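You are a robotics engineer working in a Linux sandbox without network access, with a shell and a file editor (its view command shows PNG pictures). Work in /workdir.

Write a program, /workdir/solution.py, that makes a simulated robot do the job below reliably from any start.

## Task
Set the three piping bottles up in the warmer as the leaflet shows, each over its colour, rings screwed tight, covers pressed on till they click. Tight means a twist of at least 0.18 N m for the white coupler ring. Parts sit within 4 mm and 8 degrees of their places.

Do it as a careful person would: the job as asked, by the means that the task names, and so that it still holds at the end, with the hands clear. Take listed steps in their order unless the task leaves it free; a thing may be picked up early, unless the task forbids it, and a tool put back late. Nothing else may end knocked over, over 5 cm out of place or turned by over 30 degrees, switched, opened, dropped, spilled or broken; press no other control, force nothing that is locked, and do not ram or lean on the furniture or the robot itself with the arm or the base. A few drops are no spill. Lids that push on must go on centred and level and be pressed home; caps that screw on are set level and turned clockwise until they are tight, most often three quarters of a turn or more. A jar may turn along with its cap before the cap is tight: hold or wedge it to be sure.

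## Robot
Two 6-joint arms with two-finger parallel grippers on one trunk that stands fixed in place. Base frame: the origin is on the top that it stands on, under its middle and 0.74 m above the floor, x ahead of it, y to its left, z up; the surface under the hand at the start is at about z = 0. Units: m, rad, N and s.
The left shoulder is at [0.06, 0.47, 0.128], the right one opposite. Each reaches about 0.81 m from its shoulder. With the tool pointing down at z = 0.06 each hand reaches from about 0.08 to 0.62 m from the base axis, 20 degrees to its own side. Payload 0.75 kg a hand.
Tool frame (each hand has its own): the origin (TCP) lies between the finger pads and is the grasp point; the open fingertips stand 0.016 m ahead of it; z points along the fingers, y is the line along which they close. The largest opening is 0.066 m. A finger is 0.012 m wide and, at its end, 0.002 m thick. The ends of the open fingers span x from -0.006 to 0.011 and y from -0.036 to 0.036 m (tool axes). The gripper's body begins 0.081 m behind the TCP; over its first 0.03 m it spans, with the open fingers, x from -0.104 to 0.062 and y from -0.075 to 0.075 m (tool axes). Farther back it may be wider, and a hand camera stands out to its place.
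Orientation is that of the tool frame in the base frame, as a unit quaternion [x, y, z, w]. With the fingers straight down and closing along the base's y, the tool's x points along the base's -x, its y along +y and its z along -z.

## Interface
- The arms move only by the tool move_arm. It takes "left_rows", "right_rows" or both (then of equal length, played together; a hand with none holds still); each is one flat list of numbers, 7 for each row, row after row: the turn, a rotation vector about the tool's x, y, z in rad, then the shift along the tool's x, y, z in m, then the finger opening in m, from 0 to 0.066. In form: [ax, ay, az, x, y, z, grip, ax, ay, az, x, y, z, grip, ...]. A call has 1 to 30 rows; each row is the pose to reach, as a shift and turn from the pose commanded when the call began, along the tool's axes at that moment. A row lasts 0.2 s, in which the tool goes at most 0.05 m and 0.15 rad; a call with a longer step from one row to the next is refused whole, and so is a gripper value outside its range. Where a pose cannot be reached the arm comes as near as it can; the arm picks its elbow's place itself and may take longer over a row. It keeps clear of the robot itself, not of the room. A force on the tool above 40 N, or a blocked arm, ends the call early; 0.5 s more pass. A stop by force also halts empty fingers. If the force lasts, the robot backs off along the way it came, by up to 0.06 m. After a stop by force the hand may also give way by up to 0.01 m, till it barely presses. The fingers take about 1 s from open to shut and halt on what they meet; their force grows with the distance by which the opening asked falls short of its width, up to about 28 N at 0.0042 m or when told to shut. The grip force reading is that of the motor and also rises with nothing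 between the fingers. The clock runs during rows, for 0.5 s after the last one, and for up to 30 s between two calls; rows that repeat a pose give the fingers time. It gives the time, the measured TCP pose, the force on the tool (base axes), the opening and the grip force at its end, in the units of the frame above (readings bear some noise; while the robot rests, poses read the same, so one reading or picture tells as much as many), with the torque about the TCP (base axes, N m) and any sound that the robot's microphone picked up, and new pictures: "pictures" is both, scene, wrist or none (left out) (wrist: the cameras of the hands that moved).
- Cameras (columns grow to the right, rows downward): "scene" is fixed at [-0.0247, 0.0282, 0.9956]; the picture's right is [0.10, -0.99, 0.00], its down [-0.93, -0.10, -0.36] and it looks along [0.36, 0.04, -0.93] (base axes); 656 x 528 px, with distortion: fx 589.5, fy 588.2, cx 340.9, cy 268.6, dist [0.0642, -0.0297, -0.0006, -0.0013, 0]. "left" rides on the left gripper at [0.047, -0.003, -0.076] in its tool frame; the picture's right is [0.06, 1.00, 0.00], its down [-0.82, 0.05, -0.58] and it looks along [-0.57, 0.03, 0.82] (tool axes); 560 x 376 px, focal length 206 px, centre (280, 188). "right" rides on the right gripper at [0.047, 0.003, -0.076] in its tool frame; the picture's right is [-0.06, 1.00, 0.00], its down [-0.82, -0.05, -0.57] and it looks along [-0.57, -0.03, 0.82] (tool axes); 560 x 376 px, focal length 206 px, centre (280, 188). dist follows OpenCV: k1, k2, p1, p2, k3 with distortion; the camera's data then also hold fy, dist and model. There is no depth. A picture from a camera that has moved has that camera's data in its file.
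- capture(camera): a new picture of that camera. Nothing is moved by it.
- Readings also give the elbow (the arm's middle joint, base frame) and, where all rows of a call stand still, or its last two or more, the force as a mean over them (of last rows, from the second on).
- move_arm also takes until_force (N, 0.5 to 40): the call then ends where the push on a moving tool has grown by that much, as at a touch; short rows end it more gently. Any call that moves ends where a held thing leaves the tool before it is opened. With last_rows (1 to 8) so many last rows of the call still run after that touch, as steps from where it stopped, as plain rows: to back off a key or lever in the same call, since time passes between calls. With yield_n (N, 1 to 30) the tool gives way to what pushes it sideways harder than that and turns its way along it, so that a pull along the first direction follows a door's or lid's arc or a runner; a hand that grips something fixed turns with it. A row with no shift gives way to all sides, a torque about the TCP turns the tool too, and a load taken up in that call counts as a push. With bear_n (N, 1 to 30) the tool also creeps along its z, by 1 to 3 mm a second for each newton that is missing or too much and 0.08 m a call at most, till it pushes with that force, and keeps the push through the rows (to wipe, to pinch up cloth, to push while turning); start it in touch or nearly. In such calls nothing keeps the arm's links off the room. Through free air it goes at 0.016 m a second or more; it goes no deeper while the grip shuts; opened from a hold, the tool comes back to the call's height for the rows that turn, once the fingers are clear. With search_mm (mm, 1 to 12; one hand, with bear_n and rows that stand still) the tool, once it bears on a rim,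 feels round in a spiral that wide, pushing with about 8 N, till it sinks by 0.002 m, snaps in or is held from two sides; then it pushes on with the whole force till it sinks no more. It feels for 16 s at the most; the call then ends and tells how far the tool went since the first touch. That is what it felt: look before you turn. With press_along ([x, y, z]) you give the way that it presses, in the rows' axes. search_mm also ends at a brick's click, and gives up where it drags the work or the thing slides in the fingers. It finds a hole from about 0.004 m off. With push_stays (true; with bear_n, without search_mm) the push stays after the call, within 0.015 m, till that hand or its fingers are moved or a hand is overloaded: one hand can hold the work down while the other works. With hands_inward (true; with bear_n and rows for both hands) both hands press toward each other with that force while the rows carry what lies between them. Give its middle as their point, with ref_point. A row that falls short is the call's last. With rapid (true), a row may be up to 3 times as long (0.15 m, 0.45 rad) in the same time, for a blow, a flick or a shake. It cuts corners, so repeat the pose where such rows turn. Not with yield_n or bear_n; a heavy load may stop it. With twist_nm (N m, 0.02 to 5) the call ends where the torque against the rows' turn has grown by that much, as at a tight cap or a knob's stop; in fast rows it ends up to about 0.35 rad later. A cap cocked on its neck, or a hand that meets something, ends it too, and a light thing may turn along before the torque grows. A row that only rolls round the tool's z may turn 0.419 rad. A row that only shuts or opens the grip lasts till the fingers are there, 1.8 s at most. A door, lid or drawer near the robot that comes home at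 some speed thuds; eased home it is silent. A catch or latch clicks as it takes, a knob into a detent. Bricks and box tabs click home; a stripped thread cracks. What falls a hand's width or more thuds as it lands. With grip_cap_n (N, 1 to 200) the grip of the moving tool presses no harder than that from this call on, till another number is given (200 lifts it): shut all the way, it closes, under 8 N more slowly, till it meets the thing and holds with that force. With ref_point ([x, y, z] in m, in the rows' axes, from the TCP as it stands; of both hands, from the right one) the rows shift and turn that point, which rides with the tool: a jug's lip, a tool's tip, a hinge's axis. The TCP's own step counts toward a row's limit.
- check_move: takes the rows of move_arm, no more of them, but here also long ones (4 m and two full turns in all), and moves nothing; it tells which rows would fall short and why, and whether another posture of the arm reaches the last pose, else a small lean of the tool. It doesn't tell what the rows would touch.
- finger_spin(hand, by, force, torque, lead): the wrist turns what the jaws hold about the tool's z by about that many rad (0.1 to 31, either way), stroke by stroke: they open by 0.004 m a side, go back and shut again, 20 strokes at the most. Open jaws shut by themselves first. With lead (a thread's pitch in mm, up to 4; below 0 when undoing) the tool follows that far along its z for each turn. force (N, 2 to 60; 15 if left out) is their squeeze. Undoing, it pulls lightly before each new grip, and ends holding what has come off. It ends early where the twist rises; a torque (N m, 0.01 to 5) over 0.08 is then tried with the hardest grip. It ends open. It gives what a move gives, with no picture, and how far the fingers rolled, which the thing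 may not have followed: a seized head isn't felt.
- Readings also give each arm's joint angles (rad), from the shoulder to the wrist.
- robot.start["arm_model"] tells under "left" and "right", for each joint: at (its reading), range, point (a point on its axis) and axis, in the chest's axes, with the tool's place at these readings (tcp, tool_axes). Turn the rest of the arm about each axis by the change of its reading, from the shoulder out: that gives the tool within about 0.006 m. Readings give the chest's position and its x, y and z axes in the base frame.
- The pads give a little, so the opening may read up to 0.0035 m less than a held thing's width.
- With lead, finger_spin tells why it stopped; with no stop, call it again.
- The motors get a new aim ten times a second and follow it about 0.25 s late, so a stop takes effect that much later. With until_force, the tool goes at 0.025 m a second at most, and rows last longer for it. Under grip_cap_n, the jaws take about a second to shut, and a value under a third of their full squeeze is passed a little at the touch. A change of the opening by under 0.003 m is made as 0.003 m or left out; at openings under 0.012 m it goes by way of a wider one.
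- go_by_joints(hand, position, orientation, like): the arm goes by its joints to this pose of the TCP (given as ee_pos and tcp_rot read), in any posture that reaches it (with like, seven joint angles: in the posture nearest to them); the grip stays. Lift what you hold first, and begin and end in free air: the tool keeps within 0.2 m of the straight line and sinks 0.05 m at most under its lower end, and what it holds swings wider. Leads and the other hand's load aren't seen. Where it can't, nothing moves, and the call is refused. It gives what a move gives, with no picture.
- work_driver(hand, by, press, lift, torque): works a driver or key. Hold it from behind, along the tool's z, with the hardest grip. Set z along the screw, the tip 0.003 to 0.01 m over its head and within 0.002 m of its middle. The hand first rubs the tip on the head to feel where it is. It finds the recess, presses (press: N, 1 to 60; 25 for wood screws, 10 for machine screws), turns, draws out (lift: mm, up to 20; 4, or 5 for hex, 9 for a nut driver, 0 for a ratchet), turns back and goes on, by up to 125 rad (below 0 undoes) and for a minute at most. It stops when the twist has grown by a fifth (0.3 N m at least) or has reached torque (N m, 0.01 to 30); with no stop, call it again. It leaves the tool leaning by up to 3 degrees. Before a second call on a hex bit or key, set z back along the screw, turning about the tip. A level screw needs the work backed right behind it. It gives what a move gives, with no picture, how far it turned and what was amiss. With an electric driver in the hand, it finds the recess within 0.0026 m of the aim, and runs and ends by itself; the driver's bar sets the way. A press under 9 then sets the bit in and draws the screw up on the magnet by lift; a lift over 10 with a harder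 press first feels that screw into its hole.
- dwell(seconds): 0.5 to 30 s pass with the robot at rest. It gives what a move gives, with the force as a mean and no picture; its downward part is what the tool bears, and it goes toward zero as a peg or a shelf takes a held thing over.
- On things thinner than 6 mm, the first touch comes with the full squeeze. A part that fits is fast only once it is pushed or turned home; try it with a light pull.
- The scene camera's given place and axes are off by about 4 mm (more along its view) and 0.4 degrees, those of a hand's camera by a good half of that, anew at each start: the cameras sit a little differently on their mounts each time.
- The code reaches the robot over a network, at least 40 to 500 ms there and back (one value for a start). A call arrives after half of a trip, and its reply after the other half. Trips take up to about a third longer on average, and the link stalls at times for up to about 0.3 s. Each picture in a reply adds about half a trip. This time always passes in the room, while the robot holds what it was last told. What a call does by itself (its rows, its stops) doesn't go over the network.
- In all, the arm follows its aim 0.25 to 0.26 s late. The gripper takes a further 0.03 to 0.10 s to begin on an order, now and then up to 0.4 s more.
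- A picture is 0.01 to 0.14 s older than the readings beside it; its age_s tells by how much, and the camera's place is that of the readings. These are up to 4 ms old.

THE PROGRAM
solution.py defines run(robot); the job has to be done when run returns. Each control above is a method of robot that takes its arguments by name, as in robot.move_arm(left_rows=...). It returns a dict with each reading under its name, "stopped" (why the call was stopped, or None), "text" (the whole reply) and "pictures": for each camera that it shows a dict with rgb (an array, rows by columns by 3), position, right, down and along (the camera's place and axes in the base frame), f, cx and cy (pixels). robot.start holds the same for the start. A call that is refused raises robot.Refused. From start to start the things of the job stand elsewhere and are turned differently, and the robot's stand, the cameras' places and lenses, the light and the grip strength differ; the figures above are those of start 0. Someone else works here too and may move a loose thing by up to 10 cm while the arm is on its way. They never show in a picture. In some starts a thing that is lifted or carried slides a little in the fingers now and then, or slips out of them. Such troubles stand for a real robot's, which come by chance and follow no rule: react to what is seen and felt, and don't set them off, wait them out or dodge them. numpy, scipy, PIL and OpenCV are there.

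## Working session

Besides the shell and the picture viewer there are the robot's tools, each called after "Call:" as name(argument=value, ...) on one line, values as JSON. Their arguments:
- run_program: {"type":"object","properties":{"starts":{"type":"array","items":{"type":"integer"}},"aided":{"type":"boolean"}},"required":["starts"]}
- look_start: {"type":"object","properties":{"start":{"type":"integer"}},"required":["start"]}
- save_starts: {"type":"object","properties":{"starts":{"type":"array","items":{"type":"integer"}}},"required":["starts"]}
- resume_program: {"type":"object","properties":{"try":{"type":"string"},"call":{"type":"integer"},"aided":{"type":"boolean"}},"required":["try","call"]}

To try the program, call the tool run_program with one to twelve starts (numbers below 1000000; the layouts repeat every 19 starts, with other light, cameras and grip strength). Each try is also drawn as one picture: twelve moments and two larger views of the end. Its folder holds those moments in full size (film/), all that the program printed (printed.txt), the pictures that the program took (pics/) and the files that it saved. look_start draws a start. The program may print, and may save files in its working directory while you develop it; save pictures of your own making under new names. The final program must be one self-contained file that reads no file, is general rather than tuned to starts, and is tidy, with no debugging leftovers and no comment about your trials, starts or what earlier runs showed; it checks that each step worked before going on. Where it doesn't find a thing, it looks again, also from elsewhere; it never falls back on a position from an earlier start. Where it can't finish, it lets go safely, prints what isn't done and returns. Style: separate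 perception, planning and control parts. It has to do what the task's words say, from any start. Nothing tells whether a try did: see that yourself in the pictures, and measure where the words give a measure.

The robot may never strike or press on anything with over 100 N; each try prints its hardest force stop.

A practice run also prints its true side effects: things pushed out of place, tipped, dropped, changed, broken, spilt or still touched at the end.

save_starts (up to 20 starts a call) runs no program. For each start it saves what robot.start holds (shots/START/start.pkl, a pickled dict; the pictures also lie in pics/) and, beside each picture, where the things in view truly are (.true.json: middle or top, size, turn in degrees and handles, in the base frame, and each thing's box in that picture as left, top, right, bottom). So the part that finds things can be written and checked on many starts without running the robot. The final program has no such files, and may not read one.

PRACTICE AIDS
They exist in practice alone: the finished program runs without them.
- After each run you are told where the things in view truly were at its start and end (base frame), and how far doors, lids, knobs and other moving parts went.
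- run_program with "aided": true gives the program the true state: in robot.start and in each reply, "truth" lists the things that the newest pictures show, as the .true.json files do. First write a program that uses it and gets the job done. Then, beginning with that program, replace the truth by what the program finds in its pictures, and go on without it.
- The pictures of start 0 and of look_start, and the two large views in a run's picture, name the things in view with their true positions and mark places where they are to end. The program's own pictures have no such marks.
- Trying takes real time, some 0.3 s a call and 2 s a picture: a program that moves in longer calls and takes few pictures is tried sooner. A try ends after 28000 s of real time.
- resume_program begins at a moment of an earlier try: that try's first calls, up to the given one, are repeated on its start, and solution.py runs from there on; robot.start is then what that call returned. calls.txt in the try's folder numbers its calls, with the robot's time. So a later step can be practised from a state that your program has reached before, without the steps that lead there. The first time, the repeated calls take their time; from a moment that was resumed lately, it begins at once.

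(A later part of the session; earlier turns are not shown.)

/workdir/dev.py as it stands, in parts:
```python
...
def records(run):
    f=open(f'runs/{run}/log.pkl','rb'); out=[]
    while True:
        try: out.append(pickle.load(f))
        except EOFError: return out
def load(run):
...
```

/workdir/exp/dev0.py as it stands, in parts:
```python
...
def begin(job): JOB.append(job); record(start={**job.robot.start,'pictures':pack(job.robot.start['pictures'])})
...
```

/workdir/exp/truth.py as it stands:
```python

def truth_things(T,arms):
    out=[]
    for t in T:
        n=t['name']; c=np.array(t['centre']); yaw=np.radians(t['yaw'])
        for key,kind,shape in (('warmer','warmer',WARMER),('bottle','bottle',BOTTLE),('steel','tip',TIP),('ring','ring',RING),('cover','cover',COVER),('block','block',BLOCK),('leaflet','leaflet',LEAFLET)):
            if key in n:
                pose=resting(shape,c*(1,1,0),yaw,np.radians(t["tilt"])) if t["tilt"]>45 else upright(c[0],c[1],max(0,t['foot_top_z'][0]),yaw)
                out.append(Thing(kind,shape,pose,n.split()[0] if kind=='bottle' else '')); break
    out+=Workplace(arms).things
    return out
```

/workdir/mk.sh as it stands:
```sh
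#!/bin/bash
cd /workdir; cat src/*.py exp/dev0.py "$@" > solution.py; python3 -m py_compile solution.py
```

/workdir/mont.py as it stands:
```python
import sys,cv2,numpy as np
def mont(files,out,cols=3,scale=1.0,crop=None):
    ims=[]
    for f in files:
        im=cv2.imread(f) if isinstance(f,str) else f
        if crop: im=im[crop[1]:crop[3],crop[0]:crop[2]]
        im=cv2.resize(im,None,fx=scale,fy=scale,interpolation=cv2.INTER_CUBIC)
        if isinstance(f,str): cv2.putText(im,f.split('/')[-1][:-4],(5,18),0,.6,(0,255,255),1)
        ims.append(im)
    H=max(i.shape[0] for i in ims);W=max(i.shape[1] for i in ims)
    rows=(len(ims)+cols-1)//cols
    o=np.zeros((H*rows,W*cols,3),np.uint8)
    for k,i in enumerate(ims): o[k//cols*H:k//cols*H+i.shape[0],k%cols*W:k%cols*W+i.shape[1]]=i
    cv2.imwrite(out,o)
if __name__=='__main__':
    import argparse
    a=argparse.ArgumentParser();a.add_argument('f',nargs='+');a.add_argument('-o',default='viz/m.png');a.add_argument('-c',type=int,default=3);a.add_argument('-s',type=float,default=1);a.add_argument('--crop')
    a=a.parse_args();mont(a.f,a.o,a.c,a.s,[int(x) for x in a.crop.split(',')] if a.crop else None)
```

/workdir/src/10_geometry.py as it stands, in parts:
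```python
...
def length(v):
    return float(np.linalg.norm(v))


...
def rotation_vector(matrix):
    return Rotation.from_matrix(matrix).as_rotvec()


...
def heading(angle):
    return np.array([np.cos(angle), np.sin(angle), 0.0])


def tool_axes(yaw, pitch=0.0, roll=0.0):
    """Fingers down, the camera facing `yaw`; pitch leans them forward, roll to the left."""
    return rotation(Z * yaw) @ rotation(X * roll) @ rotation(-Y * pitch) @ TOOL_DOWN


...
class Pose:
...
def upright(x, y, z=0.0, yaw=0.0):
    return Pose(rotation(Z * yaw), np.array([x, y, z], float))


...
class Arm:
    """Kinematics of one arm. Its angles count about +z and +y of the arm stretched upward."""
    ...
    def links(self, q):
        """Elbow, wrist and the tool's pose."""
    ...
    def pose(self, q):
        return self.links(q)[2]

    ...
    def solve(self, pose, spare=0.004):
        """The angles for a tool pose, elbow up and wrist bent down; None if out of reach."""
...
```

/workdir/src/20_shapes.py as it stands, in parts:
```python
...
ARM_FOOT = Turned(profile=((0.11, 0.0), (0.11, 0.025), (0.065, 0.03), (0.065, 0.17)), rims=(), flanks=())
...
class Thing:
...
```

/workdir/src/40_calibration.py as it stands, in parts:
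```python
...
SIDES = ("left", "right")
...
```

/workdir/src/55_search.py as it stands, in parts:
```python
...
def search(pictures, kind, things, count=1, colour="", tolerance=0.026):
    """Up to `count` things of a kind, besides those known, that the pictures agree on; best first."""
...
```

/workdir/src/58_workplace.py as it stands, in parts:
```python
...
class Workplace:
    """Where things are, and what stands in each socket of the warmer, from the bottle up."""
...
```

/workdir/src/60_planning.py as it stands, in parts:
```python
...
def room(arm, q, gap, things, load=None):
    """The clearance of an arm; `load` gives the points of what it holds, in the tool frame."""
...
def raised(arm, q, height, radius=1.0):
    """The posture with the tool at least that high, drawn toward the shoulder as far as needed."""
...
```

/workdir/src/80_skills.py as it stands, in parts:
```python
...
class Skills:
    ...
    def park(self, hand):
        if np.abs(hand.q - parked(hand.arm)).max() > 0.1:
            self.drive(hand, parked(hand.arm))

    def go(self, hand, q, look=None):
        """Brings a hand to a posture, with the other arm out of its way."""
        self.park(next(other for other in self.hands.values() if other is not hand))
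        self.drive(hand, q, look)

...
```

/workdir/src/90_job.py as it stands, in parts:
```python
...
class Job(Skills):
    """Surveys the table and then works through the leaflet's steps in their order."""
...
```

View /workdir/viz/m.png

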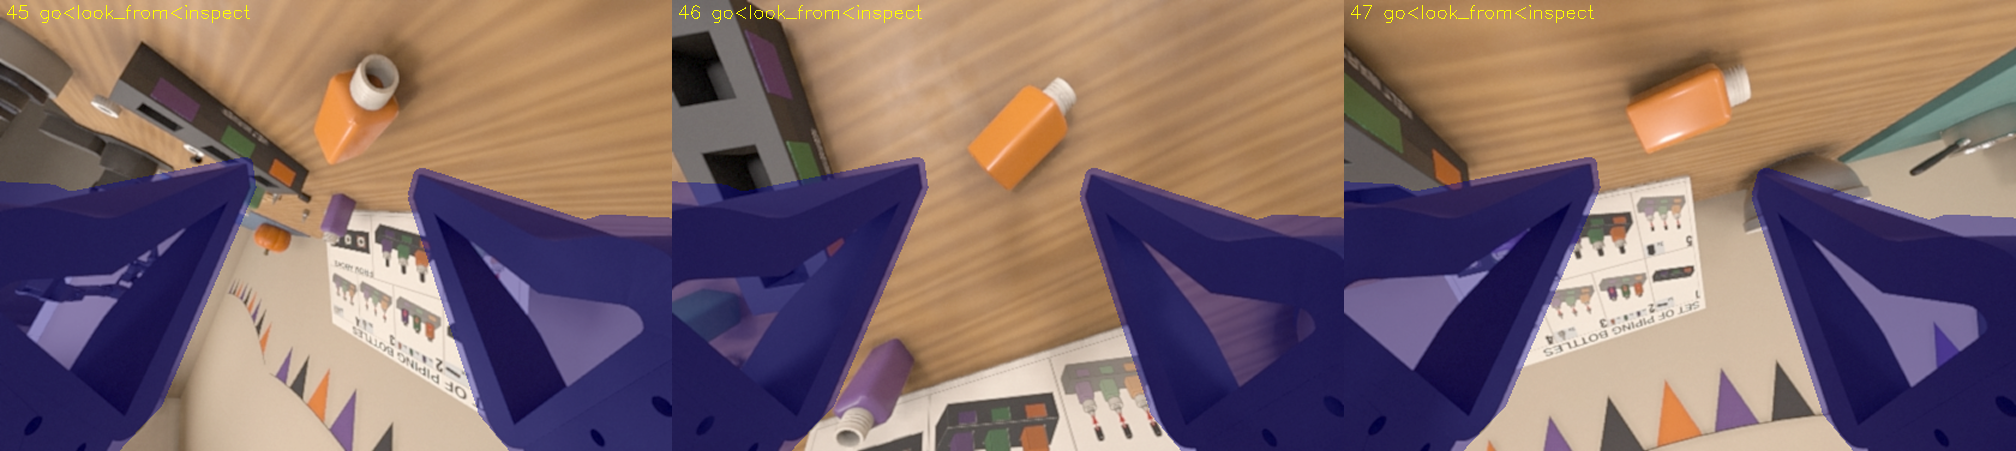

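```bash
cd /workdir; cat > t_sc.py <<'EOF'
from dev import *
import re,collections
L,A=load('025_start135'); print(L[447]['rep']['text'][:900])
for f in sorted(glob.glob('runs/02*/log.pkl')):
    run=f.split('/')[1]; A=None; out=[]
    for e in records(run):
        if 'start' in e: A={s:Arm(e['start'],s) for s in SIDES}; FX=Workplace(A).things
        if 'n' in e:
            t=e['rep']['text']; head=t.split('clock')[0]
            if re.search('short|near|itself|own',head):
                a=A[e['side']]; el,w,T=a.links(e['q']); foot=[Thing('f',ARM_FOOT,upright(*a.shoulder[:2]))]
                out.append('%d %s %s room %.0f post %.0f span %.0f | %s'%(e['n'],e['tag'][:18],(T.p*1e3).round(),room(a,e['q'],.04,foot)*1e3,room(a,e['q'],.04,FX[:1])*1e3,length(w-a.shoulder)*1e3,head[:110].replace('\n',' ')))
    if out: print(run,len(out)); print('   '+'\n   '.join(out[:3]))
EOF
python3 t_sc.py 2>&1 | cut -c1-260 | head -90
```

```text
clock: 1051.4
left_ee_pos: [0.1504, 0.7363, 0.273]
left_tcp_rot: [-0.548, 0.836, 0.019, -0.016]
left_contact_force: [0.1, 0.7, -0.3]
left_ft_torque: [0.01, -0.02, -0.02]
left_finger_gap: 0.0659
left_finger_force: 0.0
left_joint angles: [-1.208, -0.246, 0.0, 1.686, -0.051, 1.707, -0.056]
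left_elbow: [0.055, 0.4558, 0.4341]
right_ee_pos: [0.1494, -0.3197, 0.0356]
right_tcp_rot: [0.257, 0.917, 0.086, -0.293]
right_contact_force: [-0.8, -0.1, 1.4]
right_ft_torque: [-0.03, 0.15, 0.09]
right_finger_gap: 0.04
right_finger_force: 0.0
right_joint angles: [0.44, -0.126, 0.0, 2.597, 0.578, 1.114, 0.609]
right_elbow: [0.0791, -0.461, 0.4329]
right hand out of reach, approached as far as the arm can: row 1 (row 1: the arm would meet the robot's body; short by 0.008 m and 0.017 rad)
right joints allow a turn about the tool's z of: [2.443, -3.665]
chest position: [0.0001, -0.0, 0.128]
chest axes: [[1.0
```

```bash
cd /workdir; sed -i "s/head=t.split('clock')\[0\]/head=' '.join(l for l in t.split(chr(10)) if 'out of reach' in l)/; s/head\[:110\]/head[head.find('(row'):][:110]/; s/^L,A=load.*//; s/out\[:3\]/out[::max(1,len(out)\/\/3)][:4]/; s/span %.0f |/span %.0f q %s |/; s/length(w-a.shoulder)\*1e3,/length(w-a.shoulder)*1e3,e['q'],/" t_sc.py; python3 t_sc.py 2>&1 | cut -c1-260 | head -70
```

```text
021_start87 1
   141 grip<screw<advance [311.  14. 116.] room 60 post 60 span 552 q [-1.07  0.61  1.04  0.    1.49  0.52] | (row 1: the arm can't take that pose from this posture; short by 0.0 m and 0.052 rad)
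023_start120 3
   336 go<look_from<retri [-83. 526. 121.] room 60 post 60 span 301 q [ 2.33 -0.09  2.3   0.34  1.71 -2.34] | (row 17: the arm would meet the robot's body; short by 0.01 m and 0.0 rad)
   338 go<look_from<retri [-49. 380. 105.] room 55 post 60 span 271 q [-1.87 -0.12  2.41 -0.4   1.63  2.34] | (row 9: the arm would meet the robot's body; short by 0.019 m and 0.0 rad)
   355 go<look_from<retri [-79. 491. 120.] room 53 post 60 span 275 q [ 2.42 -0.18  2.4   0.4   1.68 -2.28] | (row 17: the arm would meet the robot's body; short by 0.012 m and 0.0 rad)
024_start128 5
   435 descend<close_in<t [ 198. -403.   39.] room 8 post 60 span 214 q [ 0.62 -0.33  2.62 -0.15  1.03 -0.53] | (row 1: the arm would meet the robot's body; short by 0.003 m and 0.0 rad)
   436 descend<close_in<t [ 198. -402.   38.] room 9 post 60 span 214 q [ 0.61 -0.32  2.62 -0.14  1.03 -0.53] | (row 2: the arm would meet the robot's body; short by 0.004 m and 0.0 rad)
   437 descend<close_in<t [ 198. -401.   37.] room 10 post 60 span 214 q [ 0.62 -0.32  2.62 -0.14  1.02 -0.52] | (row 2: the arm would meet the robot's body; short by 0.004 m and 0.0 rad)
   438 descend<close_in<t [ 198. -402.   36.] room 9 post 60 span 213 q [ 0.61 -0.32  2.62 -0.14  1.02 -0.54] | (row 2: the arm would meet the robot's body; short by 0.005 m and 0.0 rad)
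025_start131 6
   91 descend<close_in<t [184. 360.  96.] room 33 post 60 span 254 q [-1.12 -0.38  2.47  0.33  1.33  0.76] | (row 4: the arm would meet the robot's body; short by 0.006 m and 0.0 rad)
   93 descend<close_in<t [182. 362.  96.] room 32 post 60 span 253 q [-1.12 -0.38  2.47  0.33  1.34  0.75] | (row 2: the arm would meet the robot's body; short by 0.003 m and 0.0 rad)
   95 descend<close_in<t [181. 361.  96.] room 32 post 60 span 253 q [-1.12 -0.38  2.47  0.32  1.34  0.76] | (row 3: the arm would meet the robot's body; short by 0.01 m and 0.0 rad)
025_start135 30
   447 descend<close_in<t [ 144. -325.   34.] room 28 post 43 span 216 q [ 0.45 -0.14  2.61  0.55  1.12  0.61] | (row 1: the arm would meet the robot's body; short by 0.008 m and 0.017 rad)
   508 descend<close_in<t [ 150. -326.   33.] room 29 post 42 span 219 q [ 0.43 -0.12  2.6   0.55  1.11  0.6 ] | (row 1: the arm would meet the robot's body; short by 0.004 m and 0.0 rad)
   532 descend<close_in<t [ 148. -326.   27.] room 29 post 36 span 217 q [ 0.44 -0.1   2.61  0.55  1.09  0.58] | (row 2: the arm would meet the robot's body; short by 0.008 m and 0.017 rad)
```

```bash
cd /workdir; cat > exp/body.py <<'EOF'

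def run(robot):
    job = Job(robot); begin(job); rng = np.random.default_rng(int(abs(robot.start['left_ee_pos'][0]) * 1e4)); out = []
    for hand in job.hands.values(): job.park(hand)
    for hand in job.hands.values():
        arm = hand.arm; s = np.sign(arm.shoulder[1])
        job.go(hand, arm.solve(Pose(tool_axes(-.6 * s), np.array([.3, .25 * s, .25]))))
        for _ in range(450):
            while True:
                c = arm.shoulder * (1, 1, 0) if rng.random() < .7 else np.zeros(3)
                a = rng.uniform(-1.7, 1.0) * s if c.any() else rng.uniform(-1.0, 1.6) * s
                T = Pose(tool_axes(rng.uniform(-3.2, 3.2), rng.uniform(-.9, .9)), c + heading(a) * rng.uniform(.08, .26) + Z * rng.choice([.02, .02, .07, .12]))
                q = arm.solve(T)
                if q is not None and q[4] > .4 and abs(q[5]) < 2.6 and abs(q[3]) < 1.6 and room(arm, q, .05, job.workplace.things) > 0: break
            o = arm.pose(hand.command).inverse; rows = []
            up = raised(arm, q, .25)
            for c in [*np.linspace(hand.command, up, 8)[1:], *np.linspace(up, q, 4)[1:]]:
                r = o @ arm.pose(c); rows += [float(v) for v in (*rotation_vector(r.R), *r.p, .05)]
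            try: t = robot.check_move(**{hand.side + '_rows': rows})['text']
            except robot.Refused as e: t = 'REFUSED ' + str(e)
            out.append((hand.side, q, t))
    pickle.dump(out, open('body.pkl', 'wb'))
EOF
./mk.sh exp/body.py
```

```text
(no output)
```

Call:
run_program(starts=[138], aided=true)

```text
start 138: the program ran to its end; ended at 95 s after 905 calls; force stops 0; side effects: none; picture: runs/026_start138/film.png
truly, at the start (base frame, m): melt warmer middle [0.322, 0.076, 0.023], turned -74.0 degrees; orange piping bottle middle [0.196, 0.153, 0.046], turned -47.0 degrees; steel piping tip middle [0.084, -0.082, 0.021], turned 156.0 degrees; green piping bottle middle [0.436, -0.087, 0.046], turned 88.0 degrees; steel piping tip middle [0.297, -0.347, 0.021], turned 2.0 degrees; purple piping bottle middle [0.193, 0.264, 0.046], turned -153.0 degrees; steel piping tip middle [0.11, 0.04, 0.021], turned 0.0 degrees; white coupler ring middle [0.217, -0.285, 0.008], turned -97.0 degrees; black tip cover middle [0.082, 0.09, 0.01], turned 152.0 degrees; white coupler ring middle [0.296, -0.191, 0.008], turned -54.0 degrees; black tip cover middle [0.157, -0.143, 0.01], turned -116.0 degrees; white coupler ring middle [0.475, -0.297, 0.008], turned 15.0 degrees; black tip cover middle [0.129, -0.264, 0.01], turned -81.0 degrees; nozzle block middle [0.36, -0.21, 0.007], turned -90.0 degrees; leaflet middle [0.629, 0.189, 0.133], turned -90.0 degrees
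truly, at the end (base frame, m): melt warmer middle [0.322, 0.076, 0.023], turned -74.0 degrees; orange piping bottle middle [0.196, 0.153, 0.046], turned -47.0 degrees; steel piping tip middle [0.084, -0.082, 0.021], turned 156.0 degrees; green piping bottle middle [0.436, -0.087, 0.046], turned 88.0 degrees; steel piping tip middle [0.297, -0.347, 0.021], turned 2.0 degrees; purple piping bottle middle [0.193, 0.264, 0.046], turned -153.0 degrees; steel piping tip middle [0.11, 0.04, 0.021], turned 0.0 degrees; white coupler ring middle [0.217, -0.285, 0.008], turned -97.0 degrees; black tip cover middle [0.082, 0.09, 0.01], turned 152.0 degrees; white coupler ring middle [0.296, -0.191, 0.008], turned -54.0 degrees; black tip cover middle [0.157, -0.143, 0.01], turned -116.0 degrees; white coupler ring middle [0.475, -0.297, 0.008], turned 15.0 degrees; black tip cover middle [0.129, -0.264, 0.01], turned -81.0 degrees; nozzle block middle [0.36, -0.21, 0.007], turned -90.0 degrees
```

```bash
cd /workdir; cat > t_b2.py <<'EOF'
from dev import *
import re,collections
D=pickle.load(open('runs/026_start138/body.pkl','rb')); L,A=load('026_start138'); FX=Workplace(A).things
c=collections.Counter(re.sub(r'[-\d.]+','#',t)[:200] for _,_,t in D)
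for k,v in c.most_common(8): print(v,k.replace('\n',' / '))
print([t for _,_,t in D if 'body' in t][0])
EOF
python3 t_b2.py
```

```text
806 every row is in reach
20 left hand would fall short: row # (row #: the arm would meet the robot's body; short by # m and # rad; no clear posture reaches the last pose from here; it does with the tool turned by [#, #, #] rad a
19 right hand would fall short: row # (row #: the arm would meet the robot's body; short by # m and # rad; no clear posture reaches the last pose from here; it does with the tool turned by [#, #, #] rad 
16 left hand would fall short: row #, #, #, # (row #: joint # at its end (# is at the shoulder); short by # m and # rad; another posture of the arm reaches the last pose)
11 right hand would fall short: row #, #, #, # (row #: joint # at its end (# is at the shoulder); short by # m and # rad; another posture of the arm reaches the last pose)
9 left hand would fall short: row # (row #: the arm would meet the robot's body; short by # m and # rad; no clear posture reaches the last pose from here)
5 right hand would fall short: row # (row #: the arm would meet the robot's body; short by # m and # rad; no clear posture reaches the last pose from here)
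4 right hand would fall short: row #, #, #, #, # (row #: joint # at its end (# is at the shoulder); short by # m and # rad; another posture of the arm reaches the last pose)
left hand would fall short: row 10 (row 10: the arm would meet the robot's body; short by 0.02 m and 0.0 rad; no clear posture reaches the last pose from here; it does with the tool turned by [-0.035, 0.244, 0.07] rad about the base axes)
```

```bash
cd /workdir; cat >> t_b2.py <<'EOF'
rows=[]
for s,q,t in D:
    a=A[s]; el,w,T=a.links(q); foot=[Thing('f',ARM_FOOT,upright(*a.shoulder[:2]))]
    if 'at its end' in t and 'body' not in t: 
        rows.append((2,room(a,q,.05,foot),room(a,q,.05,FX[:1]),length(w-a.shoulder),q,T.p,t)); continue
    rows.append((int('body' in t),room(a,q,.05,foot),room(a,q,.05,FX[:1]),length(w-a.shoulder),q,T.p,t))
for r in sorted([r for r in rows if r[0]==1],key=lambda r:-min(r[1],r[2]))[:40]: print('foot %.0f post %.0f span %.0f'%(r[1]*1e3,r[2]*1e3,r[3]*1e3),r[4],(r[5]*1e3).round(),re.search(r'short by [\d.]+',r[6]).group())
for r in [r for r in rows if r[0]==2][:6]: print(r[4],r[6][:110])
sp=np.array([r[3] for r in rows]); bad=np.array([r[0]==1 for r in rows])
for lo in np.arange(.17,.36,.01): m=(sp>lo)&(sp<lo+.01); print('%.2f %d/%d'%(lo,bad[m].sum(),m.sum()),end='  ')
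EOF
python3 t_b2.py | tail -48
```

```text
left hand would fall short: row 10 (row 10: the arm would meet the robot's body; short by 0.02 m and 0.0 rad; no clear posture reaches the last pose from here; it does with the tool turned by [-0.035, 0.244, 0.07] rad about the base axes)
foot 58 post 58 span 288 [-0.67  0.01  2.35 -0.19  1.53 -0.2 ] [ 148. -588.   70.] short by 0.01
foot 45 post 60 span 261 [ 0.62 -0.19  2.45 -0.15  1.39 -0.24] [190. 526.  70.] short by 0.026
foot 41 post 44 span 282 [-1.45  0.06  2.37 -0.16  1.58 -0.13] [ 44. 344.  70.] short by 0.01
foot 37 post 47 span 277 [-0.85  0.03  2.39  0.1   1.57  0.09] [153. 395.  70.] short by 0.025
foot 32 post 42 span 193 [ 1.79 -0.19  2.69 -0.62  0.92 -0.79] [ 118. -304.   20.] short by 0.017
foot 31 post 60 span 190 [-0.19 -0.27  2.7  -0.51  0.84  2.1 ] [205. 368.  20.] short by 0.005
foot 31 post 60 span 190 [ 0.66 -0.3   2.7  -0.43  0.79  1.89] [231. 529.  20.] short by 0.013
foot 29 post 52 span 187 [-0.89 -0.15  2.71 -0.74  0.95  2.45] [ 64. 292.  20.] short by 0.013
foot 29 post 54 span 179 [-0.61 -0.19  2.74  0.83  0.85 -2.31] [254. 470.  20.] short by 0.01
foot 28 post 42 span 207 [ 1.95 -0.15  2.64 -0.53  0.99 -0.67] [  83. -302.   20.] short by 0.014
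foot 28 post 53 span 183 [ 0.47 -0.27  2.72 -0.62  0.79 -1.1 ] [ 247. -468.   20.] short by 0.006
foot 27 post 60 span 236 [ 1.   -0.32  2.54  0.08  1.36  0.15] [ 110. -362.   70.] short by 0.029
foot 26 post 60 span 246 [ 0.01 -0.17  2.5   0.05  1.47  0.06] [162. 482.  70.] short by 0.004
foot 24 post 60 span 180 [ 2.19 -0.22  2.74 -0.69  0.9   2.32] [  58. -295.   20.] short by 0.022
foot 23 post 60 span 191 [-0.17 -0.3   2.7   0.34  0.86  1.02] [221. 494.  20.] short by 0.02
foot 23 post 60 span 242 [-0.29 -0.21  2.52 -0.18  1.44 -0.23] [153. 405.  70.] short by 0.03
foot 23 post 60 span 193 [-0.7  -0.27  2.69 -0.38  0.44 -2.33] [220. 294.  20.] short by 0.005
foot 22 post 60 span 231 [-0.64 -0.28  2.56  0.01  1.43  0.01] [138. 413.  70.] short by 0.031
foot 22 post 60 span 205 [-1.05 -0.46  2.65  0.5   1.1   1.13] [ 208. -557.   70.] short by 0.006
foot 20 post 60 span 183 [-0.84 -0.31  2.72 -0.44  0.86 -1.03] [113. 315.  20.] short by 0.021
foot 19 post 30 span 217 [ 1.58 -0.07  2.6  -0.49  1.09 -0.5 ] [ 143. -335.   20.] short by 0.007
foot 18 post 60 span 191 [-0.13 -0.29  2.7   0.36  0.89  0.91] [214. 506.  20.] short by 0.03
foot 18 post 60 span 242 [-0.35 -0.22  2.52 -0.22  1.41 -0.3 ] [ 152. -550.   70.] short by 0.035
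foot 17 post 60 span 182 [-0.52 -0.29  2.73  0.5   0.89 -2.22] [221. 464.  20.] short by 0.033
foot 16 post 60 span 230 [-0.28 -0.35  2.56  0.12  1.35  0.22] [176. 460.  70.] short by 0.031
foot 16 post 16 span 198 [ 0.19 -0.06  2.67 -0.73  1.04 -0.54] [ 212. -558.   20.] short by 0.025
foot 15 post 40 span 231 [-0.83 -0.07  2.56  0.34  1.11  0.42] [ 199. -534.   20.] short by 0.028
foot 15 post 60 span 244 [ 1.71 -0.2   2.51 -0.34  1.38 -0.44] [ 108. -338.   70.] short by 0.004
foot 15 post 60 span 195 [ 0.48 -0.44  2.68 -0.6   1.15  2.17] [ 225. -500.   70.] short by 0.004
foot 15 post 39 span 191 [ 1.03 -0.19  2.7   0.56  0.99  0.67] [  52. -312.   20.] short by 0.023
foot 14 post 60 span 177 [ 1.1  -0.34  2.75 -0.5   0.73 -1.4 ] [ 194. -347.   20.] short by 0.015
foot 13 post 38 span 174 [-0.19 -0.24  2.75  1.03  0.48  1.36] [ 299. -435.   20.] short by 0.007
foot 13 post 47 span 213 [ 0.55 -0.14  2.62  0.4   1.04  0.56] [144. 600.  20.] short by 0.038
foot 13 post 60 span 179 [-0.36 -0.25  2.74  0.58  0.94 -2.37] [213. 507.  20.] short by 0.033
foot 12 post 12 span 488 [ 1.53  0.67  1.46 -0.85  1.09 -1.25] [213.  28.  20.] short by 0.012
foot 11 post 60 span 206 [ 0.22 -0.21  2.64  0.34  0.97  0.66] [191. 556.  20.] short by 0.038
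foot 10 post 60 span 179 [ 0.62 -0.39  2.74 -0.17  0.84  1.95] [195. 536.  20.] short by 0.048
foot 9 post 60 span 176 [ 1.72 -0.4   2.75 -0.23  0.84  1.93] [  72. -322.   20.] short by 0.044
foot 8 post 60 span 232 [-0.74 -0.27  2.55  0.21  1.4   0.29] [165. 430.  70.] short by 0.03
foot 8 post 60 span 191 [-1.18 -0.27  2.7   0.37  0.95 -2.38] [167. 366.  20.] short by 0.041
[ 0.42  0.1   2.34  0.43  1.12 -2.58] left hand would fall short: row 7, 8, 9, 10 (row 7: joint 6 at its end (1 is at the shoulder); short by 0.012 
[ 0.54 -0.43  2.37 -0.01  1.2  -2.15] left hand would fall short: row 7, 8, 9, 10 (row 7: joint 6 at its end (1 is at the shoulder); short by 0.009 
[-1.31 -0.29  2.67  0.14  0.61  2.58] left hand would fall short: row 7, 8, 9, 10 (row 7: joint 6 at its end (1 is at the shoulder); short by 0.003 
[-1.8  -0.96  2.65  0.22  1.31  2.14] left hand would fall short: row 7, 8, 9, 10 (row 7: joint 6 at its end (1 is at the shoulder); short by 0.005 
[-1.51  0.28  1.8   0.39  0.76  2.22] left hand would fall short: row 7, 8, 9, 10 (row 7: joint 6 at its end (1 is at the shoulder); short by 0.007 
[-1.5   0.21  1.67 -0.04  1.32  2.51] left hand would fall short: row 7, 8, 9, 10 (row 7: joint 6 at its end (1 is at the shoulder); short by 0.006 
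0.17 8/19  0.18 4/13  0.19 12/32  0.20 6/40  0.21 3/43  0.22 1/47  0.23 10/65  0.24 6/59  0.25 0/55  0.26 1/37  0.27 1/41  0.28 2/44  0.29 0/31  0.30 0/26  0.31 0/28  0.32 0/29  0.33 0/31  0.34 0/18  0.35 0/22  
```

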